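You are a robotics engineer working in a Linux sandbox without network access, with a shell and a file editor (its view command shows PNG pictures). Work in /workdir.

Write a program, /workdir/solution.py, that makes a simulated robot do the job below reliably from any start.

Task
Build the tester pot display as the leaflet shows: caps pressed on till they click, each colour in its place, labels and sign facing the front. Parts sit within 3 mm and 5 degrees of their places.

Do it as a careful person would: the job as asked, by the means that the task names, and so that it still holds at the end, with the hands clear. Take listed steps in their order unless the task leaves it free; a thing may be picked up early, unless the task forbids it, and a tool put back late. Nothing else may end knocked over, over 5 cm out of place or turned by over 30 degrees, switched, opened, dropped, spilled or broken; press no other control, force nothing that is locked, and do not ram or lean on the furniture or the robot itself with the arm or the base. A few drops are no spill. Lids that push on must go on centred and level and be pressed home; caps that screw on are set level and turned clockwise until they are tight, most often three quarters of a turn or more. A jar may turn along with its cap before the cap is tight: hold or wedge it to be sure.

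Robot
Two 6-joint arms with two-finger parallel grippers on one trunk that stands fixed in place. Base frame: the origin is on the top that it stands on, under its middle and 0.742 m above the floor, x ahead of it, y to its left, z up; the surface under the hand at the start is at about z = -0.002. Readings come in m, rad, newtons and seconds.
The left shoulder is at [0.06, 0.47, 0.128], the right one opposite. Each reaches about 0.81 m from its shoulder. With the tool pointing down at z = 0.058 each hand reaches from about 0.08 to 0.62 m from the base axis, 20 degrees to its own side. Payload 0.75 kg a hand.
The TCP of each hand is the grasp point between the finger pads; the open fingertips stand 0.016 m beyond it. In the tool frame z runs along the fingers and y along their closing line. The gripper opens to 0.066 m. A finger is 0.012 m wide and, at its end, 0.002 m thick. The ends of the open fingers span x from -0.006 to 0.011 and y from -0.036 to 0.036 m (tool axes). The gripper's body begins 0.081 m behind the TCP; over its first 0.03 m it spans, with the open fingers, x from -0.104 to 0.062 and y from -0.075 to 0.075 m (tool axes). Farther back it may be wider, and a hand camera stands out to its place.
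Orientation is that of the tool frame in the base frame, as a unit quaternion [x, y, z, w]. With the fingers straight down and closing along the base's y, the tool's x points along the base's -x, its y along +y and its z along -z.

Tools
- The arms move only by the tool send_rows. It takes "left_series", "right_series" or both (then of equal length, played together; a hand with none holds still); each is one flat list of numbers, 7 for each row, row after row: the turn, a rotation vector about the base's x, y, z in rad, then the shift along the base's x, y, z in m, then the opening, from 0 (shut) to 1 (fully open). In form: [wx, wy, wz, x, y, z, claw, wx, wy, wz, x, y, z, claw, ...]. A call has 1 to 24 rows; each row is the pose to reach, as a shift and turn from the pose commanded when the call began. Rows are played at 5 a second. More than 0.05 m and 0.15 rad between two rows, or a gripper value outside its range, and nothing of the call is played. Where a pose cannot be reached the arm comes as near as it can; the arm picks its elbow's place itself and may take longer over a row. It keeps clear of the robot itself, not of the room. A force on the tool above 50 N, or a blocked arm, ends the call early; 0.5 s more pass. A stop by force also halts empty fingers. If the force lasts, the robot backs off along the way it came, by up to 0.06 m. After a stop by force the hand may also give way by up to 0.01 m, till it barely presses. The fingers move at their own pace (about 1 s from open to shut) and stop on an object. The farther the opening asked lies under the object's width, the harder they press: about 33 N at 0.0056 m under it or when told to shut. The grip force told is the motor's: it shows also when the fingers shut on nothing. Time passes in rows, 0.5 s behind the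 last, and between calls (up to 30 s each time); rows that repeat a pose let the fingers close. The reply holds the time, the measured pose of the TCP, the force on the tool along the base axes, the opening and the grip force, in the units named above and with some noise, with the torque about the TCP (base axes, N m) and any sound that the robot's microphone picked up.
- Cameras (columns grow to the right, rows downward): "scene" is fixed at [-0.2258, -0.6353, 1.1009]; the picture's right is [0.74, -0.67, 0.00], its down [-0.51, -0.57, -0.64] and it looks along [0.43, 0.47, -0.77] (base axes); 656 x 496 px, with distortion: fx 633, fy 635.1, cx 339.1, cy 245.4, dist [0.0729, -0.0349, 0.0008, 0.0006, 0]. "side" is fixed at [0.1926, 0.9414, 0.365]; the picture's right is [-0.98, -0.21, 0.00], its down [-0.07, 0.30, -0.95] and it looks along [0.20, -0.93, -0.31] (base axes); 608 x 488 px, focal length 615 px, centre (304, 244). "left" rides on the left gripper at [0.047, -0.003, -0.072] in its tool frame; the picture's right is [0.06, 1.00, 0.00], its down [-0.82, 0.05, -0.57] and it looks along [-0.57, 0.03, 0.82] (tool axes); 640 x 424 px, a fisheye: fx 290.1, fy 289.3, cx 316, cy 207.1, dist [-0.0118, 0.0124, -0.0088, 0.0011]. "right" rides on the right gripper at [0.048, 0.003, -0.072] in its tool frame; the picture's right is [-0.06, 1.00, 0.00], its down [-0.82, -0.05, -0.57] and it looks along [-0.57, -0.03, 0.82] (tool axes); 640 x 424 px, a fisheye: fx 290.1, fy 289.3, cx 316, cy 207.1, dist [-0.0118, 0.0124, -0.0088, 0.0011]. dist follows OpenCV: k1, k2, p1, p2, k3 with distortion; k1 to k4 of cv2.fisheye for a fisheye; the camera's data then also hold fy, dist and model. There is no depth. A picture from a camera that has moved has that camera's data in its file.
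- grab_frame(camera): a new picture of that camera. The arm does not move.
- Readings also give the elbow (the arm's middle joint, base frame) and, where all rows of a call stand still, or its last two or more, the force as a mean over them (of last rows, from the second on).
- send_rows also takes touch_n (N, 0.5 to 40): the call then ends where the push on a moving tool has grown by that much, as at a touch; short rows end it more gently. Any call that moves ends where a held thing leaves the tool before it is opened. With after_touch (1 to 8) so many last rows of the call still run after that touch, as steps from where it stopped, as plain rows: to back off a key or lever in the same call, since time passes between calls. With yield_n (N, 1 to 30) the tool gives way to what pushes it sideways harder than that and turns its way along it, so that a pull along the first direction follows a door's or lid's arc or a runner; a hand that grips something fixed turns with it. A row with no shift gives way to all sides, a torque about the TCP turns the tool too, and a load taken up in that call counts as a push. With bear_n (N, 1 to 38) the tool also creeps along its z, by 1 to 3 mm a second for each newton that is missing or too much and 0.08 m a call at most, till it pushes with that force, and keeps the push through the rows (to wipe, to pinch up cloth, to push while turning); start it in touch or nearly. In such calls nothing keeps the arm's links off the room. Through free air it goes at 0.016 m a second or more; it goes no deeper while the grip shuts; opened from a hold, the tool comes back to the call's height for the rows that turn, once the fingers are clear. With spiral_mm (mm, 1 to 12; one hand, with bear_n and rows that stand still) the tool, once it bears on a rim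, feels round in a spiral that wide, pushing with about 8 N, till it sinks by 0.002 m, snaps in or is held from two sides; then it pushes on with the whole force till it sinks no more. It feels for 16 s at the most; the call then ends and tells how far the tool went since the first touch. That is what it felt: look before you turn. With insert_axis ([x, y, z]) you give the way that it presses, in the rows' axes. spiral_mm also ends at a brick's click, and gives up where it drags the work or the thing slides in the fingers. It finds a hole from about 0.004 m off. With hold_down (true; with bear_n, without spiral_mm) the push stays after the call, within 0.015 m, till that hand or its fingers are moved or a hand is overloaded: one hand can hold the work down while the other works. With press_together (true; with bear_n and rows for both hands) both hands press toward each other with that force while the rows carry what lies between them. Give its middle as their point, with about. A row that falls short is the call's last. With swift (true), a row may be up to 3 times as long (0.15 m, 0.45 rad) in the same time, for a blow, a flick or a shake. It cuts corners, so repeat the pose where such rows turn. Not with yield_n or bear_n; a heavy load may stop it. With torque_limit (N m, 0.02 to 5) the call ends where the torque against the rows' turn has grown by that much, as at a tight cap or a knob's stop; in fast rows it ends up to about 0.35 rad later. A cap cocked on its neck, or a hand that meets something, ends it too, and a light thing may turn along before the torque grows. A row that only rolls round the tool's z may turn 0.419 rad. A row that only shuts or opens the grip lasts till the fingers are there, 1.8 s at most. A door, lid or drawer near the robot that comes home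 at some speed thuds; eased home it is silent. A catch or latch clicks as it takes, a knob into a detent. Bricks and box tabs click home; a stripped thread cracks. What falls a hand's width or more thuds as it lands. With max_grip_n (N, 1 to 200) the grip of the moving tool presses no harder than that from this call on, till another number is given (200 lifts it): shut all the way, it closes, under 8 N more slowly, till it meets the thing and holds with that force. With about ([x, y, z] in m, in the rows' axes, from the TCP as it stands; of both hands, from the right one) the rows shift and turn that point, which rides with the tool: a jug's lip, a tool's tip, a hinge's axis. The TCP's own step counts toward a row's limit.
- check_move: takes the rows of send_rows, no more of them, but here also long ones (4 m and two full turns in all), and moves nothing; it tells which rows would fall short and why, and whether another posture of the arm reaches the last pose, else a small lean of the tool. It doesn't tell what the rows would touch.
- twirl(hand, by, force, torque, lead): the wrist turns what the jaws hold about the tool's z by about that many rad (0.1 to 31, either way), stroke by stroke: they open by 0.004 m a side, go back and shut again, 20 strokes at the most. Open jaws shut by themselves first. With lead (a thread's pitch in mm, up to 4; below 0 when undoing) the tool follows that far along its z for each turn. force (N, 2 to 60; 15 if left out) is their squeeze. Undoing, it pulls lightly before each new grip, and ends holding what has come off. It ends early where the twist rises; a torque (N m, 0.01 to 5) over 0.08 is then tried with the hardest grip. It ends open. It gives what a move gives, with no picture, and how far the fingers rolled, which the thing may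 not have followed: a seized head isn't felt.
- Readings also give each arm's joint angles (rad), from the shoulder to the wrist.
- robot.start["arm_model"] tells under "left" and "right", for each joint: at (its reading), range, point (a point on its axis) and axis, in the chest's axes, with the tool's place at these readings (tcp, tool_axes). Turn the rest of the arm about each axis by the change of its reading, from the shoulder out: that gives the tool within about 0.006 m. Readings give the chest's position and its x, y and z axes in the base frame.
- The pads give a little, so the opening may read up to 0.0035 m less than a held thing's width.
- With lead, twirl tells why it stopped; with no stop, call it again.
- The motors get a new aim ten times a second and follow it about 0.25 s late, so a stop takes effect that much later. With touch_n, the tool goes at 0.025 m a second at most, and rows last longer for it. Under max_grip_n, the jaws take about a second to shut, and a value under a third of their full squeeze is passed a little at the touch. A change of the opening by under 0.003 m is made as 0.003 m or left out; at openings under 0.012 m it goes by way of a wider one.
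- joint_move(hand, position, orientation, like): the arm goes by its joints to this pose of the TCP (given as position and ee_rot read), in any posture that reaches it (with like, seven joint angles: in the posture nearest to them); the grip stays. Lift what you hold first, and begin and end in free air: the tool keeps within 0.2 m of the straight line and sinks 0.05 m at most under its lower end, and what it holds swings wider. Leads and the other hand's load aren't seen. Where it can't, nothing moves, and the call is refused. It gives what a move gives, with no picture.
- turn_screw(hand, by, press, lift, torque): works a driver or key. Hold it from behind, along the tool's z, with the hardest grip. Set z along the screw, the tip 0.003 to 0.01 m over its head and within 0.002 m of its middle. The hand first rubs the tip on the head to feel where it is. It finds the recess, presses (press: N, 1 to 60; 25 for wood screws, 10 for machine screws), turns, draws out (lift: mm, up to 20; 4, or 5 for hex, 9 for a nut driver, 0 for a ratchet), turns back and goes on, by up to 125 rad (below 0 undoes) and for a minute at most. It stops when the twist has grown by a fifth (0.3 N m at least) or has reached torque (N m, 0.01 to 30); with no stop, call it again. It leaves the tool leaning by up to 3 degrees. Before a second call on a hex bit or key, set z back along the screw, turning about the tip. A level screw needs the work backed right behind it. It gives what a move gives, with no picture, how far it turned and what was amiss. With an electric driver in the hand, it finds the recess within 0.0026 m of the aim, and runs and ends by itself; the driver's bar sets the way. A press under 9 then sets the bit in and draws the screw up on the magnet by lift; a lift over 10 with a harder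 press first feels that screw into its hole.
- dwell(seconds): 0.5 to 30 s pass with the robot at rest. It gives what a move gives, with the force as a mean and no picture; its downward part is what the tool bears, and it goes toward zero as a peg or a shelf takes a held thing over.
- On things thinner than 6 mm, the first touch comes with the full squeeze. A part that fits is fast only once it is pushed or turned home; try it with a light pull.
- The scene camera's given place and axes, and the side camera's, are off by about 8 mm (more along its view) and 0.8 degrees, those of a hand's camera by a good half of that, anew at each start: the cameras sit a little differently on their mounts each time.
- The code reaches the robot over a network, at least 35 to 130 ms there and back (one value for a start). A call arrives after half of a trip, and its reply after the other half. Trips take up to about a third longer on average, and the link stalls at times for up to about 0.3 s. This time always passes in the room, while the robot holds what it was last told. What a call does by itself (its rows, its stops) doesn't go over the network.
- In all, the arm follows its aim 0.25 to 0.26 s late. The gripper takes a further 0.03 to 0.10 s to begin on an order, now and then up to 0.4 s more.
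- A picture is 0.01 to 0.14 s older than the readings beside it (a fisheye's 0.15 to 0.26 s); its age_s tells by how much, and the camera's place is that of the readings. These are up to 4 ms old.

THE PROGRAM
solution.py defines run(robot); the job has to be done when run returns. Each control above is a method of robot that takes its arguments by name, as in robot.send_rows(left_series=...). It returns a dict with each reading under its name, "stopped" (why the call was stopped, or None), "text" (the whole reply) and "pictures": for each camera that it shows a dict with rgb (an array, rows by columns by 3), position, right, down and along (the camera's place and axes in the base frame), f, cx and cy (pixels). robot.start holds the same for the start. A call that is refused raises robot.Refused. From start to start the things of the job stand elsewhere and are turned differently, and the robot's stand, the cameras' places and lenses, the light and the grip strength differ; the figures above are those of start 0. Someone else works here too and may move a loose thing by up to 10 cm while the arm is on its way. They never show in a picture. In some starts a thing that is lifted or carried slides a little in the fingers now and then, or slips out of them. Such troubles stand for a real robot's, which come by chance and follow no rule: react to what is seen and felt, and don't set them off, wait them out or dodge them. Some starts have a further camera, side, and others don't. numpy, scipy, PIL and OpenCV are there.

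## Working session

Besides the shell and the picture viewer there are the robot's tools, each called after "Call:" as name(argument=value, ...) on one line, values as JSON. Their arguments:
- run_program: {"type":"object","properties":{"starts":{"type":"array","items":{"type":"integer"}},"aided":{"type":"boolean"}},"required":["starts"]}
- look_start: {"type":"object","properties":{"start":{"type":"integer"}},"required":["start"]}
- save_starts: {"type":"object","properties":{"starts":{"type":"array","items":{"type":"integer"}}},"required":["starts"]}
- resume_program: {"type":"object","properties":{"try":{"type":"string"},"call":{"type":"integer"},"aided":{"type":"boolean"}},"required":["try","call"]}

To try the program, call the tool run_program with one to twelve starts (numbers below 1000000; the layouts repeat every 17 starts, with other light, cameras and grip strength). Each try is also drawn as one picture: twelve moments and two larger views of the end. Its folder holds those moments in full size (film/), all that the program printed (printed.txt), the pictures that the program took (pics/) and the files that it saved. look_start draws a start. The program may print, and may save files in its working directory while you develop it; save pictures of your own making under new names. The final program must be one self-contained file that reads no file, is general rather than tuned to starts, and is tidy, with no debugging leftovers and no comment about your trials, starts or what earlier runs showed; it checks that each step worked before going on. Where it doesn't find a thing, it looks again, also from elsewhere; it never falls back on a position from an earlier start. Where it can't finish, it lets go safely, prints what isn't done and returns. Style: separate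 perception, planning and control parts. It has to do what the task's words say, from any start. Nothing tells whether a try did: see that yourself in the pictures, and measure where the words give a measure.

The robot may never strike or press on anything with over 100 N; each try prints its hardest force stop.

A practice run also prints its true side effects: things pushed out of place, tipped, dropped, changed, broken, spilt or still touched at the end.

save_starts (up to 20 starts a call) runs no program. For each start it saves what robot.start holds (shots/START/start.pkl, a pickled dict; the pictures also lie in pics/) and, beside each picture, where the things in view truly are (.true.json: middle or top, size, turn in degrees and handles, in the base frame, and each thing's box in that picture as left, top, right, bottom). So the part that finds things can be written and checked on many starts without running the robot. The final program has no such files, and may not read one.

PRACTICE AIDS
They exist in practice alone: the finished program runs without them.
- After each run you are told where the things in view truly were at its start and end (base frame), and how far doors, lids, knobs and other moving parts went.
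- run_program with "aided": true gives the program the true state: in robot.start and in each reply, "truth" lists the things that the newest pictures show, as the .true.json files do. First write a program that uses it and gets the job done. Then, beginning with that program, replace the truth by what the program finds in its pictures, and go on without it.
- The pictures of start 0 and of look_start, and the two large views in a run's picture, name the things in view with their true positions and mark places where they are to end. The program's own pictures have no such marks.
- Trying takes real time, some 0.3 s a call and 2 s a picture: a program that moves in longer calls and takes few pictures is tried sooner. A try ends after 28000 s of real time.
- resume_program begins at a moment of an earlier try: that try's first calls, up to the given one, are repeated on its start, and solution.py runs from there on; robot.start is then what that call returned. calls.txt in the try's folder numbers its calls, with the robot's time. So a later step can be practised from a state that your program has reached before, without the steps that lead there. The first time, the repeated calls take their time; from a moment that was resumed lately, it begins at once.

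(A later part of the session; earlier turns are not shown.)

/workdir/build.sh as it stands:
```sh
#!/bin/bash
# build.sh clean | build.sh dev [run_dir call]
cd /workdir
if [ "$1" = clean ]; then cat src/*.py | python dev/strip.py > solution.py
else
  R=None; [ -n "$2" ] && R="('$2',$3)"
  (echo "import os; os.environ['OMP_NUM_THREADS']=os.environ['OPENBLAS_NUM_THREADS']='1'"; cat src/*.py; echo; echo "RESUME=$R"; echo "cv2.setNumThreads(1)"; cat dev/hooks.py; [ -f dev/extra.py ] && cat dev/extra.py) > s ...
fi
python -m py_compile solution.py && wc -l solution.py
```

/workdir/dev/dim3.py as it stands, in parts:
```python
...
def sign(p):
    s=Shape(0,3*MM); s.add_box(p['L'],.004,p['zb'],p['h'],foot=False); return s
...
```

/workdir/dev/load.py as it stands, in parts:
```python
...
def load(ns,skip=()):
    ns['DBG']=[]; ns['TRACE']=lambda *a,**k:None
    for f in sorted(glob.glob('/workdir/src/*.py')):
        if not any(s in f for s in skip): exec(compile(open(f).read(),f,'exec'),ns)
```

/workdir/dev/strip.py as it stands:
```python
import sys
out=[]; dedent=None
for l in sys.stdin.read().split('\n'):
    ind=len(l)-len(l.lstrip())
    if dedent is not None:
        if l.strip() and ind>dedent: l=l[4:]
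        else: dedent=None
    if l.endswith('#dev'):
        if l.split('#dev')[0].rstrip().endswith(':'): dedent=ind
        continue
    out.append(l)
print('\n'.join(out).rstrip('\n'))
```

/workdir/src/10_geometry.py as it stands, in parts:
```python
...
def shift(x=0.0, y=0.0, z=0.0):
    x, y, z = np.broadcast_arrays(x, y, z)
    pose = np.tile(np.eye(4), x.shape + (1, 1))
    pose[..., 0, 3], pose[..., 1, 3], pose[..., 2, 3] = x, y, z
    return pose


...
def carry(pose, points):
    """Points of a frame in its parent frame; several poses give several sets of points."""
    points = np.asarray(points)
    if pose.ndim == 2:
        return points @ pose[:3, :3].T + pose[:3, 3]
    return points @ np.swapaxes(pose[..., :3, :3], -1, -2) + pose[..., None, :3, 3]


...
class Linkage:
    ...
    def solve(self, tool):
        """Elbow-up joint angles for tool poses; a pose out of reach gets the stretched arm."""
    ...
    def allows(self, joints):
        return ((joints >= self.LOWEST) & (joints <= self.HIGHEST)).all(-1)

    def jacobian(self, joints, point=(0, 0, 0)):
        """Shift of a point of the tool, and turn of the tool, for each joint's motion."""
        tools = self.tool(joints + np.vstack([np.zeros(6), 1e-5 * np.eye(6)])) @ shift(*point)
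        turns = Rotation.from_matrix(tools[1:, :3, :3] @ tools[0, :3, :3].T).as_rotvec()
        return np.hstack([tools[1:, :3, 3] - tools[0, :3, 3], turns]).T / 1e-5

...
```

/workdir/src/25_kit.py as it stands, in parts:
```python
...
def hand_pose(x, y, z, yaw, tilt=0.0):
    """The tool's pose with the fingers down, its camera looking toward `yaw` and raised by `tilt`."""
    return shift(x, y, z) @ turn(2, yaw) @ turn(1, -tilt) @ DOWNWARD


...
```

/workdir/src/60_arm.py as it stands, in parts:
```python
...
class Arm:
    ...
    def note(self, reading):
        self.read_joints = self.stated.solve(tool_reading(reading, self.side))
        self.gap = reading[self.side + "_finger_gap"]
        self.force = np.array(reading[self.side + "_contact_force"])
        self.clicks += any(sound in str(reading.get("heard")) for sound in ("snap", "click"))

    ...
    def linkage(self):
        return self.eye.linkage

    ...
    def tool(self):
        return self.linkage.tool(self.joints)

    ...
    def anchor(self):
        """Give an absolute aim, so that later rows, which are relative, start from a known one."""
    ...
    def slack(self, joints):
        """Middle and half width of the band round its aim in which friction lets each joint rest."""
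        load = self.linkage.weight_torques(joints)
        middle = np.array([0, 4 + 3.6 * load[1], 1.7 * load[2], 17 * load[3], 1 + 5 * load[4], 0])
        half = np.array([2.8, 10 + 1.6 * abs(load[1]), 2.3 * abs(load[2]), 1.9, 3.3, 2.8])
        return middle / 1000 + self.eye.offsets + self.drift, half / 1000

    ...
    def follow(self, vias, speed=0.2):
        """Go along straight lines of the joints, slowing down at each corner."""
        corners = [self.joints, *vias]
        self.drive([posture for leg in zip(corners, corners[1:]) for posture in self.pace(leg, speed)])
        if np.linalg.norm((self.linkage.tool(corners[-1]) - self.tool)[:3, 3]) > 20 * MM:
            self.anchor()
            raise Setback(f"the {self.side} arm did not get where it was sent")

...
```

```bash
cd /workdir && cat src/30_view.py src/40_search.py
```

```text
# ======================================================================================
# Perception: pictures and edge fits
# ======================================================================================

class Lens:
    """The fisheye of a hand camera."""

    FIELD = 62 * DEG

    def __init__(self, picture):
        self.focal = np.array([picture["f"], picture.get("fy", picture["f"])])
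        self.centre = np.array([picture["cx"], picture["cy"]])
        self.distortion = np.array(picture["dist"], float)[:4]
        self.height, self.width = picture["rgb"].shape[:2]
        self.rays = self.ray(np.dstack(np.meshgrid(np.arange(self.width), np.arange(self.height))))
        self.rays = self.rays.astype(np.float32)

    def _stretch(self, angle):
        square, (a, b, c, d) = np.minimum(angle * angle, 2.5), self.distortion.tolist()
        return 1 + square * (a + square * (b + square * (c + square * d)))

    def project(self, points):
        across = np.sqrt(points[..., 0] ** 2 + points[..., 1] ** 2) + 1e-9
        angle = np.arctan2(across, points[..., 2])
        scale = angle * self._stretch(angle) / across
        return points[..., :2] * scale[..., None] * self.focal.astype(points.dtype) + self.centre.astype(points.dtype)

    def ray(self, pixels):
        flat = (pixels - self.centre) / self.focal
        angle = radius = np.linalg.norm(flat, axis=-1, keepdims=True) + 1e-9
        for _ in range(5):
            angle = radius / self._stretch(angle)
        return np.concatenate([flat / radius * np.sin(angle), np.cos(angle)], -1)

    def covered(self, corners, margin):
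        """Pixels behind the convex hull of some points of the camera's frame."""
        corners = unit(corners)
        front = unit(corners.mean(0))
        right = unit(np.cross([0, 1, 0], front))
        flat = corners @ np.c_[right, np.cross(front, right)] / np.maximum(corners @ front, 0.02)[:, None]
        hull = corners[cv2.convexHull(flat.astype(np.float32), returnPoints=False)[:, 0]]
        walls = unit(np.cross(hull, np.roll(hull, 1, 0)))
        walls *= np.sign(walls @ front)[:, None]
        inside = (self.rays[::2, ::2] @ walls.T.astype(np.float32)).min(-1) > -margin
        return cv2.resize(inside.astype(np.uint8), (self.width, self.height)) > 0


def sample(image, pixels, outside=0):
    """Values of an image at an array of pixel places."""
    flat = np.asarray(pixels, np.float32).reshape(-1, 2)
    count = len(flat)
    rows = np.resize(flat, (count // 1024 + 1, 1024, 2)) if count else np.zeros((1, 1024, 2), np.float32)
    values = cv2.remap(image, rows, None, cv2.INTER_LINEAR, borderValue=outside)
    return values.reshape((-1,) + image.shape[2:])[:count].reshape(np.shape(pixels)[:-1] + image.shape[2:])


@dataclass(eq=False)
class View:
    """One picture of a hand camera, with the arm's state at that moment."""
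    side: str
    lens: Lens
    rgb: np.ndarray
    read_joints: np.ndarray
    gap: float
    pose: np.ndarray = None
    tool: np.ndarray = None
    clear: np.ndarray = None
    white: np.ndarray = None
    screens: Solids = field(default_factory=Solids)
    edge_fields: dict = field(default_factory=dict)

    @property
    def eye(self):
        return self.pose[:3, 3]

    def project(self, points):
        pose = self.pose.astype(points.dtype)
        return self.lens.project((points - pose[:3, 3]) @ pose[:3, :3])

    def colours(self, points):
        """The colours seen at some points, as shares of white."""
        return sample(self.rgb, self.project(points)) / self.white

    def shows(self, points, others=None):
        """Which points are in the picture, with nothing in front of them."""
        seen = sample(self.clear, self.project(points)) > 254
        screens = self.screens if others is None else self.screens + others
        seen[seen] = ~screens.hide(self.eye, points[seen])
        return seen


class EdgeEvidence:
    """Where a picture has edges close to those of a shape at a given pose."""

    CHOICES = 3

    def __init__(self, shape, pose, view, others, reach):
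        points, pieces, darker = shape.outline(carry(invert(pose), view.eye))
        seen = view.shows(carry(pose, points), others)
        points, pieces, darker = points[seen], pieces[seen], darker[seen]
        moved = view.project(carry(pose, points + 1e-4 * np.r_[np.zeros((1, 3)), np.eye(3)][:, None]))
        self.pixels, slopes = moved[0], (moved[1:] - moved[0]) / 1e-4
        along = np.einsum("nk,kni->ni", pieces, slopes)
        self.normals = unit(along)[:, ::-1] * [1, -1]
        pull = np.einsum("kni,ni->nk", slopes, self.normals)
        self.jacobian = np.c_[pull, np.cross(points, pull)]
        self.weights = np.minimum(np.linalg.norm(along, axis=1) / 4, 1)
        self.offsets, self.strengths = self._search(view, np.sign((pull * darker).sum(1)), reach)

    def _search(self, view, darker, reach):
        steps = np.arange(-reach - 2, reach + 2.1, 0.5)
        lines = self.pixels[:, None] + steps[:, None] * self.normals[:, None]
        beside = 1.2 * (self.normals[:, ::-1] * [1, -1])[:, None]
        profile = sum(sample(view.rgb, lines + k * beside).astype(np.float32) for k in (-1, 0, 1)) / 3
        profile = (profile[:, :-2] + profile[:, 1:-1] + profile[:, 2:]) / 3
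        change = profile[:, 4:] - profile[:, :-4]
        grey = change.mean(-1)
        size = np.sqrt(grey ** 2 + 1.5 * ((change - grey[..., None]) ** 2).sum(-1))
        size = np.where(darker[:, None] * grey > 0, 0.15 * size, size)
        usable = sample(view.clear, lines[:, 4:-4]) > 254
        before, peak, after = size[:, :-2], size[:, 1:-1], size[:, 2:]
        floor = 2.5 + 0.035 * profile[:, 3:-3].mean(-1)
        strength = np.where((peak >= before) & (peak > after) & usable, peak ** 2 / (peak ** 2 + floor ** 2), 0)
        strength *= np.sqrt(peak / (peak.max(1, keepdims=True, initial=0) + 1e-6))
        place = steps[4:-4] + 0.25 * (before - after) / np.minimum(before - 2 * peak + after, -1e-6)
        best = np.argsort(-strength, 1)[:, :self.CHOICES]
        strength = np.take_along_axis(strength, best, 1)
        return np.where(strength > 0, np.take_along_axis(place, best, 1), 0), strength

    def match(self, twist, spread):
        """For each sample, how far the likeliest edge lies from it and how much that counts."""
        misses = self.offsets - (self.jacobian @ twist)[:, None]
        trust = self.strengths / (1 + (misses / spread) ** 2) ** 2
        rows, best = np.arange(len(misses)), trust.argmax(1)
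        return misses[rows, best], trust[rows, best] * self.weights

    def equations(self, twist, spread, wobble):
        """Normal equations of the pose, loosened by how much the camera's own pose may wobble."""
        misses, trust = self.match(twist, spread)
        weighted = self.jacobian.T * trust / max(0.5 * spread, 0.7) ** 2
        matrix = weighted @ self.jacobian
        loosen = np.linalg.inv(np.eye(6) + matrix * wobble ** 2)
        return loosen @ matrix, loosen @ (weighted @ misses)


@dataclass
class Fit:
    pose: np.ndarray
    information: np.ndarray
    support: float
    amount: float

    def spread(self, point=(0, 0, 0)):
        """Uncertainty of a point of the thing, along the thing's axes."""
        lever = np.c_[np.eye(3), np.cross(np.eye(3), point).T]
        return np.sqrt(np.diag(lever @ np.linalg.inv(self.information + np.eye(6)) @ lever.T))


def freedom(x, y, z, about_x, about_y, about_z):
    """How far a pose may be off, in millimetres and degrees."""
    return np.array([x * MM, y * MM, z * MM, about_x * DEG, about_y * DEG, about_z * DEG])


def fit_pose(shape, pose, views, leeway, others=None, reaches=(8, 4, 2), expected=None, frame=None,
             wobble=freedom(0.25, 0.25, 0.25, 0.1, 0.1, 0.1)):
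    """Move a shape onto the edges in some pictures.

    `leeway` tells how far it may be from the expected pose, along the axes of `frame`
    (by default its own). The fit's support is the share of its visible edges that were found.
    """
    expected = pose if expected is None else expected
    frame = expected if frame is None else frame
    for reach in reaches:
        evidence = [EdgeEvidence(shape, pose, view, others, reach) for view in views]
        evidence = [each for each in evidence if len(each.weights) > 3]
        local = invert(frame) @ pose
        adjoint = np.kron(np.eye(2), local[:3, :3])
        adjoint[:3, 3:] = np.cross(local[:3, 3], local[:3, :3].T).T
        prior = adjoint / leeway[:, None]
        strayed = to_twist(invert(frame) @ pose @ invert(expected) @ frame) / leeway
        twist, information = np.zeros(6), np.zeros((6, 6))
        for spread in np.geomspace(reach, max(0.4 * reach, 1.2), 5):
            terms = [each.equations(twist, spread, wobble) for each in evidence]
            information = sum((matrix for matrix, _ in terms), np.zeros((6, 6)))
            pull = sum(vector for _, vector in terms) - prior.T @ (strayed + prior @ twist)
            twist = twist + np.linalg.solve(information + prior.T @ prior, pull)
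        pose = pose @ from_twist(twist)
    amount = sum(each.weights.sum() for each in evidence)
    found = sum(each.match(twist, 2.0)[1].sum() for each in evidence)
    return Fit(pose, (information + information.T) / 2, found / (amount + 3), amount)


def edge_field(view, blur):
    """Edge directions as doubled angles, weighted by how clear each edge is, and blurred."""
    if blur not in view.edge_fields:
        red, green, blue = cv2.split(cv2.GaussianBlur(view.rgb.astype(np.float32), (0, 0), 0.9))
        grey = (red + green + blue) / 3
        xx = yy = xy = 0
        for channel in (grey, 1.2 * (red - grey), 1.2 * (green - grey), 1.2 * (blue - grey)):
            dx, dy = (cv2.Sobel(channel, cv2.CV_32F, a, b, scale=0.25) for a, b in ((1, 0), (0, 1)))
            xx, yy, xy = xx + dx * dx, yy + dy * dy, xy + dx * dy
        energy = xx + yy
        ridge = energy / (cv2.dilate(energy, np.ones((5, 5))) + 1e-6)
        scale = ridge * (view.clear > 0) / (energy + (2.5 + 0.035 * grey) ** 2)
        blurred = cv2.GaussianBlur(cv2.merge([(xx - yy) * scale, 2 * xy * scale]), (0, 0), blur)
        view.edge_fields[blur] = np.uint8(np.clip(blurred * max(1.3, 0.8 * blur) * 100 + 128.5, 0, 255))
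    return view.edge_fields[blur]


def edge_agreement(view, blur, start, end):
    """How well the picture's edges run along short pieces between pixels, and how much each piece counts."""
    dx, dy = np.moveaxis(end - start, -1, 0)
    square = dx * dx + dy * dy + 1e-9
    value = (sample(edge_field(view, blur), start) - np.float32(128)) / 100
    weight = np.minimum(np.sqrt(square), 1.5) * (sample(view.clear, start) > 254)
    return weight * (value[..., 0] * (dy * dy - dx * dx) - 2 * value[..., 1] * dx * dy) / square, weight


def edge_scores(shape, poses, views, blur, round_thing=False, samples=40):
    """How well the edges of a shape agree with the pictures, for many poses at once."""
    found, possible = np.zeros(len(poses)), np.zeros(len(poses))
    middle = shape.edges[:, 0].mean(0)
    centres, sight = carry(poses, middle[None])[:, 0], 0.5 + np.ptp(shape.edges[:, 0])
    for view in views:
        pixels = view.project(centres)
        index = np.flatnonzero((np.abs(pixels - view.lens.centre) < view.lens.centre + 30).all(1)
                               & (np.linalg.norm(centres - view.eye, axis=1) < sight))
        if not len(index):
            continue
        placed = poses[index]
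        eyes = np.einsum("nij,ni->nj", placed[:, :3, :3], view.eye - centres[index])
        if round_thing:
            placed = placed @ turn(2, np.arctan2(eyes[:, 1], eyes[:, 0]))
            eyes = np.c_[np.hypot(eyes[:, 0], eyes[:, 1]), 0 * index, eyes[:, 2]]
        groups = np.round(unit(eyes) * 3.5) @ [1, 16, 256]
        placed = (invert(view.pose) @ placed).astype(np.float32)
        for group in np.unique(groups):
            members = np.flatnonzero(groups == group)
            points, pieces, _ = shape.outline(middle + np.median(eyes[members], 0))
            pick = np.unique(np.linspace(0, len(points) - 1, samples).astype(int))[:len(points)]
            ends = np.r_[points[pick], points[pick] + 0.3 * pieces[pick]].astype(np.float32)
            for chunk in np.array_split(members, len(members) // 3000 + 1):
                pixels = view.lens.project(carry(placed[chunk], ends))
                agreement, weight = edge_agreement(view, blur, *np.split(pixels, 2, axis=1))
                found[index[chunk]] += agreement.sum(1)
                possible[index[chunk]] += weight.sum(1)
    return found / (possible + 0.4 * samples)


def grid(*spans):
    """All combinations of values from -limit to limit, for (limit, step) pairs."""
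    axes = [np.arange(-round(limit / step), round(limit / step) + 1) * step for limit, step in spans]
    return [axis.ravel() for axis in np.meshgrid(*axes, indexing="ij")]


# ======================================================================================
# Perception: finding things
# ======================================================================================

def likeness(colours, wanted):
    """From 0 to 1: how much each colour is like each wanted one, in hue more than in lightness."""
    colours, wanted = colours + np.float32(0.1), np.array(wanted, np.float32) + np.float32(0.1)
    norms, wanted_norms = np.sqrt(np.einsum("nk,nk->n", colours, colours))[:, None], np.linalg.norm(wanted, axis=1)
    tolerance = 0.055 + 0.25 * np.arccos(np.minimum(wanted.sum(1) / wanted_norms / 3 ** 0.5, 1))
    hue = 1 - colours @ wanted.T / (norms * wanted_norms)
    return np.exp(-hue / tolerance ** 2 - (np.log(norms / wanted_norms) / 0.55) ** 2)


def colour_agreement(points, views, wanted):
    """For each point and wanted colour, how well the pictures agree that it has this colour."""
    points = points.astype(np.float32)
    total, count = np.zeros((len(points), len(wanted))), np.full((len(points), 1), 0.3)
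    for view in views:
        offsets = points - view.eye.astype(np.float32)
        near = np.flatnonzero(np.einsum("nk,nk->n", offsets, offsets) < 0.55 ** 2)
        near = near[sample(view.clear, view.project(points[near])) > 254]
        total[near] += likeness(view.colours(points[near]), wanted)
        count[near] += 1
    return total / count


class Area:
    """A rectangle of the table in which to search."""

    def __init__(self, x, y, half_x, half_y=None):
        self.centre, self.half = np.array([x, y]), np.array([half_x, half_y or half_x])

    def spots(self, step, margin=0.0):
        """A grid over the area, and its shape."""
        counts = np.round((self.half + margin) / step).astype(int)
        return self.centre + np.stack(grid(*((count * step, step) for count in counts)), 1), 2 * counts + 1


WORKSPACE = Area(0.39, 0.0, 0.39, 0.68)


def colour_search(kind, rest, views, area, others):
    """The poses, for one way of resting, at which the colours fit a kind best, and how well they fit."""
    step = np.clip(kind.reach / 5, 2.5 * MM, 4 * MM) if kind.reach < 0.15 else 7 * MM
    count = 2000 if kind.stands_out else 30000
    probes = carry(rest, kind.probes)
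    middle = np.r_[probes[:, :2].mean(0), 0]
    probes -= middle
    spots, size = area.spots(step, margin=np.linalg.norm(probes[:, :2], axis=1).max())
    maps = {}
    for level in np.unique(np.round(probes[:, 2], 3)):
        points = np.c_[spots, np.full(len(spots), level)]
        agreement = colour_agreement(points, views, kind.colours).max(1).astype(np.float32).reshape(size)
        agreement -= 0.6 * kind.stands_out * cv2.blur(agreement, (int(2 * kind.reach / step) + 8,) * 2)
        likely = np.flatnonzero(agreement > 0.08)
        agreement.flat[likely[others.distance(points[likely]) < 2 * MM]] = 0
        maps[level] = agreement
    period = kind.period if abs(rest[2, 2]) > 0.999 or kind is LEAFLET else 2 * np.pi
    yaws = np.linspace(0, period, max(1, int(period * kind.reach / step / 1.5)), endpoint=False)
    inside = (np.abs(spots - area.centre) <= area.half + step / 2).all(1)
    found = []
    for yaw in yaws:
        score = sum(cv2.warpAffine(maps[np.round(z, 3)], np.array([[1, 0, -y / step], [0, 1, -x / step]]), size[::-1])
                    for x, y, z in carry(turn(2, yaw), probes)).ravel() * inside / len(probes)
        best = np.flatnonzero(score > 0.08)
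        found.append(np.c_[spots[best], np.full(len(best), yaw), score[best]][np.argsort(-score[best])[:count]])
    found = np.concatenate(found)
    x, y, yaw, scores = found[np.argsort(-found[:, 3])[:count]].T
    return shift(x, y) @ turn(2, yaw) @ shift(*-middle) @ rest, scores


def views_of(kind, pose, views, most=8):
    """The nearest of the views that show a fair part of a thing."""
    points = carry(pose, kind.skin[::len(kind.skin) // 12 + 1])
    good = [view for view in views if (sample(view.clear, view.project(points)) > 254).mean() > 0.25]
    return sorted(good, key=lambda view: np.linalg.norm(view.eye - points.mean(0)))[:most]


def overlaps(kind, pose, others):
    return (others.distance(carry(pose, (kind.skin + 0.1 * kind.middle) / 1.1)) < -MM).mean() > 0.2


def level_frame(kind, pose):
    return shift(*carry(pose, kind.middle))


def search(kind, rests, views, area, others):
    """Poses at which a kind may be, and how well colours and edges speak for each."""
    poses, scores = [], []
    for rest in rests:
        placed, hues = colour_search(kind, rest, views, area, others)
        round_thing = kind.period == 0 and abs(rest[2, 2]) > 0.999
        poses.append(placed)
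        scores.append(edge_scores(kind.shape, placed, views, 2.5, round_thing, samples=30) * np.sqrt(hues))
    return np.concatenate(poses), np.concatenate(scores)


def credit(kind, fit, views, others):
    """From 0 to 1: how surely a fit shows a thing of this kind."""
    hue = colour_agreement(carry(fit.pose, kind.probes), views, kind.colours).max(1).mean()
    if kind is SIGN:
        swatches = np.c_[SWATCHES, np.tile([-2 * MM, 26 * MM], (len(SWATCHES), 1))]
        hue = np.diag(colour_agreement(carry(fit.pose, swatches), views, list(PAINTS.values()))).mean()
    found = possible = 0
    for view in views:
        points, pieces, _ = kind.shape.outline(carry(invert(fit.pose), view.eye))
        seen = view.shows(carry(fit.pose, points), others)
        agreement, weight = edge_agreement(view, 1.2, *(view.project(carry(fit.pose, ends[seen]))
                                                        for ends in (points, points + 0.3 * pieces)))
        found, possible = found + agreement.sum(), possible + weight.sum()
    DBG.append((fit.support, found / (possible + 8), hue))  #dev
    return np.sqrt(fit.support * max(found, 0) / (possible + 8)) * min(1, 0.4 + 1.2 * hue)


def best_fits(kind, poses, scores, views, others, leeway, tries):
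    """Fits of a kind at the likeliest of some poses, each with a score from 0 to 1, the best first."""
    middles, found = carry(poses, kind.middle[None])[:, 0], []
    while len(found) < tries and scores.max(initial=0) > 0.04:
        best = scores.argmax()
        alike = np.abs(wrap(heading(poses) - heading(poses[best]), kind.period or 2 * np.pi)) < 0.5
        scores[(np.linalg.norm(middles - middles[best], axis=1) < 18 * MM) & (alike | (kind.period == 0))] = 0
        if overlaps(kind, poses[best], others):
            continue
        close = views_of(kind, poses[best], views)
        fit = fit_pose(kind.shape, poses[best], close, leeway, others, frame=level_frame(kind, poses[best]))
        found.append((credit(kind, fit, close, others), fit))
    return sorted(found, key=lambda each: -each[0])
```

```bash
cd /workdir && ls runs dev && du -sh runs && tail -60 solution.py | head -80
```

```text
dev:
__pycache__
cal1.py
cal2.py
cal3.py
cam.py
col1.py
col2.py
crop.py
det1.py
det2.py
dim1.py
dim2.py
dim3.py
dim4.py
dim5.py
dim6.py
dim7.py
fing.py
fing2.py
fing3.py
fing4.py
fit0.py
fit1.py
fit2.py
fit3.py
hooks.py
jm1.py
jm2.py
kin.py
kp.py
lab.py
lab2.py
list.py
load.py
mont.py
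plan1.py
pt.py
rep.py
servo_exp.py
st1.py
st2.py
stiff.py
strip.py
sv.py
t1.py
t2.py
t3.py
t4.py
t5.py
t6.py
t7.py
t8.py
t9.py
tile.py
v1.py
v2.py

runs:
002_start1
003_start0
004_start0
005_start0
006_start0
006_start1
006_start2
007_start0
008_start0
009_start0
010_start0
011_start1
011_start10
011_start11
011_start12
011_start2
011_start3
011_start4
011_start5
011_start6
011_start7
011_start8
011_start9
012_start13
012_start14
012_start15
012_start16
013_start0
014_start0
014_start1
014_start2
015_start1
016_start1
017_start1
018_start0
019_start0
019_start3
020_start1
021_start1
022_start1
023_start1
024_start1
025_start1
026_start1
027_start1
027_start5
281M	runs
import sys; sys.path.insert(0,'/workdir/dev')
from pt import *
def run(robot):
    a=Arm(robot,'left'); a.anchor(); out={}
    def jm(aim):
        a.aim=aim; T=a.stated.tool(aim); w,s,e,r,p,n=aim
        a.note(robot.joint_move(hand='left',position=T[:3,3].tolist(),orientation=Rotation.from_matrix(T[:3,:3]).as_quat().tolist(),like=[w,s,0.,e,r,p,n]))
    M={'row1':lambda t:a.play([t]),'row1+4':lambda t:a.play([t]*5),'ramp8':lambda t:a.play(list(np.linspace(a.aim,t,9)[1:])),'jm':jm}
    q0=a.linkage.solve(hand_pose(.40,.25,.26,-.5))
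    rng=np.random.default_rng(0); half=np.array([3,20,7,3,5,2])*1e-3; sg=np.array([1,1,-1,1,1,1])
    note=a.note; last={}
    def n2(r): last['r']=r; note(r)
    a.note=n2
    def rec():
        qa=a.read_joints; qj=np.delete(last['r']['left_joint angles'],2); a.look(Solids()); return np.array([a.aim,qa,qj,a.read_joints])
    q0=a.linkage.solve(hand_pose(.46,.22,.24,-.9,.3))
    a.follow([q0]); a.anchor(); B=a.aim.copy(); R=[]
    for i in range(12):
        T=B+rng.uniform(-.004,.004,6); jm(T-sg*(.02+2*half)); jm(T); R.append(rec())
    out['big']=np.array(R); R=[]
    for i in range(90):
        s=np.where(rng.random(6)<.75,np.sign(B-a.aim+rng.normal(0,.03,6)),0); mid,h=a.slack(a.joints)
        jm(a.joints-mid+s*(half+rng.uniform(0,.018,6))); R.append(rec())
    out['rand']=np.array(R)
    pickle.dump(out,open('out.pkl','wb'))
```

```bash
cd /workdir && cp -r src backup/src_ctx5
cat > dev/extra.py <<'E'
import pickle
def run(robot):
    out={}
    rng=np.random.default_rng(int(abs(robot.start['left_position'][0])*1e4))
    a=Arm(robot,'left'); b=Arm(robot,'right'); b.anchor(); b.follow([b.home]); a.anchor()
    a.learn=lambda *x:None
    def jm(aim):
        a.aim=aim; T=a.stated.tool(aim); w,s,e,r,p,n=aim
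        r=robot.joint_move(hand='left',position=T[:3,3].tolist(),orientation=Rotation.from_matrix(T[:3,:3]).as_quat().tolist(),like=[w,s,0.,e,r,p,n]); a.note(r); return r['clock']
    D={v:np.zeros((3,6)) for v in 'ABC'}
    def creep(v,tool,pt):
        q=a.joints; level=shift(z=(carry(a.tool,pt)-carry(tool,pt))[2])@tool
        if v=='A': move=a.linkage.solve(tool)-q
        else:
            J=a.linkage.jacobian(q,pt); e=np.r_[carry(level,pt)-carry(a.tool,pt),Rotation.from_matrix(level[:3,:3]@a.tool[:3,:3].T).as_rotvec()]
            w=1/np.array([.4e-3,.4e-3,1.5e-3,8e-3,8e-3,8e-3]); 
            fb=np.linalg.lstsq(np.r_[J*w[:,None],np.eye(6)/4e-3],np.r_[e*w,np.zeros(6)],rcond=None)[0]
            move=a.linkage.solve(tool)-a.linkage.solve(level)+fb
        mid,half=a.slack(q+move); way=(np.sign(move)*(np.abs(move)>(1e-3 if v!='C' else np.array([.8,1,1,2,2,2])*1e-3))).astype(int)
        idx=np.arange(6); d=np.where(way==0,(D[v][1]+D[v][-1])/2,D[v][way,idx])
        aim=q+move-mid-d+way*half; t=jm(aim); err=a.joints-q-move
        D[v][way,idx]+=(.5 if v!='C' else .35)*err
        return np.r_[carry(a.tool,pt)-carry(tool,pt),t,q,a.joints,aim,way,move]
    for i in range(16):
        while True:
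            r,an=rng.uniform(.25,.58),rng.uniform(-1.3,0); T=hand_pose(.06+r*np.cos(an),.47+r*np.sin(an),rng.uniform(.19,.24),rng.uniform(-3,3),rng.choice([0,0,.17,.35,.5,.7]))
            if T[0,3]<.45 and a.linkage.allows(a.linkage.solve(T)) and a.linkage.allows(a.linkage.solve(shift(z=.04)@T)) and abs(a.linkage.solve(T)[3])<1.2: break
        pt=T[:3,:3].T@[0,0,-.08]
        for v in rng.permutation(list('ABC')):
            a.follow([a.linkage.solve(shift(z=.025)@T)])
            out.setdefault(v,[]).append([creep(v,shift(z=h*MM)@T,pt) for h in(14,8,4.5,1.5,-1.5,-4.5)])
    pickle.dump(out,open('out.pkl','wb'))
E
./build.sh dev
```

```text
2229 solution.py
```

Call:
run_program(starts=[1,5,7], aided=true)

```text
start 1: the program ran to its end; ended at 326 s after 342 calls; force stops 0; side effects: none; picture: runs/028_start1/film.png
truly, at the start (base frame, m): display base middle [0.247, 0.014, 0.011], turned 95.0 degrees; short post middle [0.34, -0.421, 0.036], turned -58.0 degrees; short post middle [0.486, -0.404, 0.036], turned -17.0 degrees; long post middle [0.364, -0.358, 0.069], turned -89.0 degrees; long post middle [0.424, -0.357, 0.069], turned -89.0 degrees; long shelf middle [0.381, -0.195, 0.003], turned 0.0 degrees; short shelf middle [0.114, -0.248, 0.003], turned 171.0 degrees; sign arch middle [0.471, 0.319, 0.046], turned -89.0 degrees; header sign middle [0.556, -0.291, 0.038], turned -93.0 degrees; red tester pot middle [0.303, 0.326, 0.024], turned -68.0 degrees; orange tester pot middle [0.379, 0.399, 0.024], turned -114.0 degrees; yellow tester pot middle [0.102, 0.173, 0.024], turned 3.0 degrees; green tester pot middle [0.304, 0.392, 0.024], turned -86.0 degrees; teal tester pot middle [0.166, 0.33, 0.024], turned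 -81.0 degrees; blue tester pot middle [0.39, 0.178, 0.024], turned -162.0 degrees; purple tester pot middle [0.237, 0.246, 0.024], turned -111.0 degrees
truly, at the end (base frame, m): display base middle [0.247, 0.014, 0.011], turned 95.0 degrees; short post middle [0.34, -0.421, 0.036], turned -58.0 degrees; short post middle [0.486, -0.404, 0.036], turned -17.0 degrees; long post middle [0.364, -0.358, 0.069], turned -89.0 degrees; long post middle [0.424, -0.357, 0.069], turned -89.0 degrees; long shelf middle [0.381, -0.195, 0.003], turned 0.0 degrees; short shelf middle [0.114, -0.248, 0.003], turned 171.0 degrees; sign arch middle [0.471, 0.319, 0.046], turned -89.0 degrees; header sign middle [0.556, -0.291, 0.038], turned -93.0 degrees; red tester pot middle [0.303, 0.326, 0.024], turned -68.0 degrees; orange tester pot middle [0.379, 0.399, 0.024], turned -114.0 degrees; yellow tester pot middle [0.102, 0.173, 0.024], turned 3.0 degrees; green tester pot middle [0.304, 0.392, 0.024], turned -86.0 degrees; teal tester pot middle [0.166, 0.33, 0.024], turned -81.0 degrees; blue tester pot middle [0.39, 0.178, 0.024], turned -162.0 degrees; purple tester pot middle [0.237, 0.246, 0.024], turned -111.0 degrees

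start 5: the program ran to its end; ended at 315 s after 341 calls; force stops 0; side effects: none; picture: runs/028_start5/film.png
truly, at the start (base frame, m): display base middle [0.331, -0.003, 0.004], turned 3.0 degrees; short post middle [0.2, -0.255, 0.029], turned 80.0 degrees; short post middle [0.356, -0.144, 0.029], turned 47.0 degrees; long post middle [0.338, -0.432, 0.062], turned -94.0 degrees; long post middle [0.397, -0.436, 0.062], turned -94.0 degrees; long shelf middle [0.386, -0.222, -0.004], turned -2.0 degrees; short shelf middle [0.284, -0.342, -0.004], turned 4.0 degrees; sign arch middle [0.456, 0.285, 0.039], turned -86.0 degrees; header sign middle [0.602, -0.353, 0.031], turned -59.0 degrees; red tester pot middle [0.295, 0.279, 0.017], turned -60.0 degrees; orange tester pot middle [0.371, 0.371, 0.017], turned -112.0 degrees; yellow tester pot middle [0.133, 0.081, 0.017], turned 131.0 degrees; green tester pot middle [0.305, 0.359, 0.017], turned -83.0 degrees; teal tester pot middle [0.147, 0.321, 0.017], turned -21.0 degrees; blue tester pot middle [0.381, 0.184, 0.017], turned -120.0 degrees; purple tester pot middle [0.233, 0.222, 0.017], turned -78.0 degrees
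truly, at the end (base frame, m): display base middle [0.331, -0.003, 0.004], turned 3.0 degrees; short post middle [0.2, -0.255, 0.029], turned 80.0 degrees; short post middle [0.356, -0.144, 0.029], turned 47.0 degrees; long post middle [0.338, -0.432, 0.062], turned -94.0 degrees; long post middle [0.397, -0.436, 0.062], turned -94.0 degrees; long shelf middle [0.386, -0.222, -0.004], turned -2.0 degrees; short shelf middle [0.284, -0.342, -0.004], turned 4.0 degrees; sign arch middle [0.456, 0.285, 0.039], turned -86.0 degrees; header sign middle [0.602, -0.353, 0.031], turned -59.0 degrees; red tester pot middle [0.295, 0.279, 0.017], turned -60.0 degrees; orange tester pot middle [0.371, 0.371, 0.017], turned -112.0 degrees; yellow tester pot middle [0.133, 0.081, 0.017], turned 131.0 degrees; green tester pot middle [0.305, 0.359, 0.017], turned -83.0 degrees; teal tester pot middle [0.147, 0.321, 0.017], turned -21.0 degrees; blue tester pot middle [0.381, 0.184, 0.017], turned -120.0 degrees; purple tester pot middle [0.233, 0.222, 0.017], turned -78.0 degrees

start 7: the program ran to its end; ended at 316 s after 341 calls; force stops 0; side effects: none; picture: runs/028_start7/film.png
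truly, at the start (base frame, m): display base middle [0.22, 0.061, 0.003], turned -158.0 degrees; short post middle [0.091, -0.157, 0.029], turned 21.0 degrees; short post middle [0.087, -0.277, 0.029], turned 142.0 degrees; long post middle [0.371, -0.325, 0.061], turned -80.0 degrees; long post middle [0.43, -0.315, 0.061], turned -80.0 degrees; long shelf middle [0.344, -0.13, -0.005], turned 6.0 degrees; short shelf middle [0.285, -0.232, -0.005], turned 5.0 degrees; sign arch middle [0.445, 0.364, 0.038], turned -87.0 degrees; header sign middle [0.611, -0.252, 0.03], turned -107.0 degrees; red tester pot middle [0.302, 0.352, 0.016], turned -46.0 degrees; orange tester pot middle [0.375, 0.456, 0.016], turned -109.0 degrees; yellow tester pot middle [0.231, 0.271, 0.016], turned -71.0 degrees; green tester pot middle [0.307, 0.431, 0.016], turned -103.0 degrees; teal tester pot middle [0.207, 0.425, 0.016], turned 32.0 degrees; blue tester pot middle [0.375, 0.282, 0.016], turned 45.0 degrees; purple tester pot middle [0.172, 0.339, 0.016], turned -61.0 degrees
truly, at the end (base frame, m): display base middle [0.22, 0.061, 0.003], turned -158.0 degrees; short post middle [0.091, -0.157, 0.029], turned 21.0 degrees; short post middle [0.087, -0.277, 0.029], turned 142.0 degrees; long post middle [0.371, -0.325, 0.061], turned -80.0 degrees; long post middle [0.43, -0.315, 0.061], turned -80.0 degrees; long shelf middle [0.344, -0.13, -0.005], turned 6.0 degrees; short shelf middle [0.285, -0.232, -0.005], turned 5.0 degrees; sign arch middle [0.445, 0.364, 0.038], turned -87.0 degrees; header sign middle [0.611, -0.252, 0.03], turned -107.0 degrees; red tester pot middle [0.302, 0.352, 0.016], turned -46.0 degrees; orange tester pot middle [0.375, 0.456, 0.016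], turned -109.0 degrees; yellow tester pot middle [0.231, 0.271, 0.016], turned -71.0 degrees; green tester pot middle [0.307, 0.431, 0.016], turned -103.0 degrees; teal tester pot middle [0.207, 0.425, 0.016], turned 32.0 degrees; blue tester pot middle [0.375, 0.282, 0.016], turned 45.0 degrees; purple tester pot middle [0.172, 0.339, 0.016], turned -61.0 degrees
```

```bash
cd /workdir && cat > dev/jm3.py <<'E'
import pickle,numpy as np,sys
np.set_printoptions(linewidth=200,suppress=True,precision=2)
for s in (1,5,7):
    o=pickle.load(open(f'runs/{sys.argv[1]}_start{s}/out.pkl','rb'))
    for v in sorted(o):
        R=np.array(o[v])[1:]; e=R[...,:3]*1e3
        print(s,v,'lat rms',np.sqrt((e[...,:2]**2).sum(-1).mean(0)),'max',np.linalg.norm(e[:,3:,:2],axis=-1).max().round(1),'z rms',np.sqrt((e[...,2]**2).mean(0)),'dt',np.diff(R[...,3],axis=1).mean().round(2))
E
python dev/jm3.py 028
```

```text
1 A lat rms [0.66 0.85 0.99 0.78 0.75 0.52] max 1.8 z rms [0.8  0.86 0.63 0.56 0.98 0.56] dt 0.79
1 B lat rms [0.72 0.63 0.57 0.64 0.56 0.68] max 1.4 z rms [1.06 0.83 0.51 0.52 0.95 0.46] dt 0.79
1 C lat rms [0.59 0.66 0.62 0.54 0.52 0.52] max 0.9 z rms [0.96 0.72 0.76 0.71 0.58 0.54] dt 0.79
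5 A lat rms [0.75 0.72 0.67 0.57 0.62 0.61] max 1.3 z rms [1.06 0.52 0.94 0.81 0.59 0.67] dt 0.78
5 B lat rms [0.49 0.61 0.58 0.47 0.54 0.42] max 0.9 z rms [0.95 0.89 0.51 0.92 0.72 0.75] dt 0.78
5 C lat rms [0.76 0.6  0.49 0.47 0.43 0.5 ] max 0.9 z rms [1.14 0.7  0.81 0.56 0.91 0.82] dt 0.79
7 A lat rms [0.64 0.64 0.61 0.54 0.6  0.61] max 1.3 z rms [0.76 0.45 0.87 0.57 0.53 0.7 ] dt 0.78
7 B lat rms [0.76 0.46 0.65 0.59 0.62 0.58] max 1.2 z rms [0.78 0.68 0.78 0.65 0.71 0.67] dt 0.78
7 C lat rms [0.58 0.5  0.53 0.44 0.53 0.48] max 1.0 z rms [1.02 0.89 0.93 0.6  0.58 0.54] dt 0.78
```

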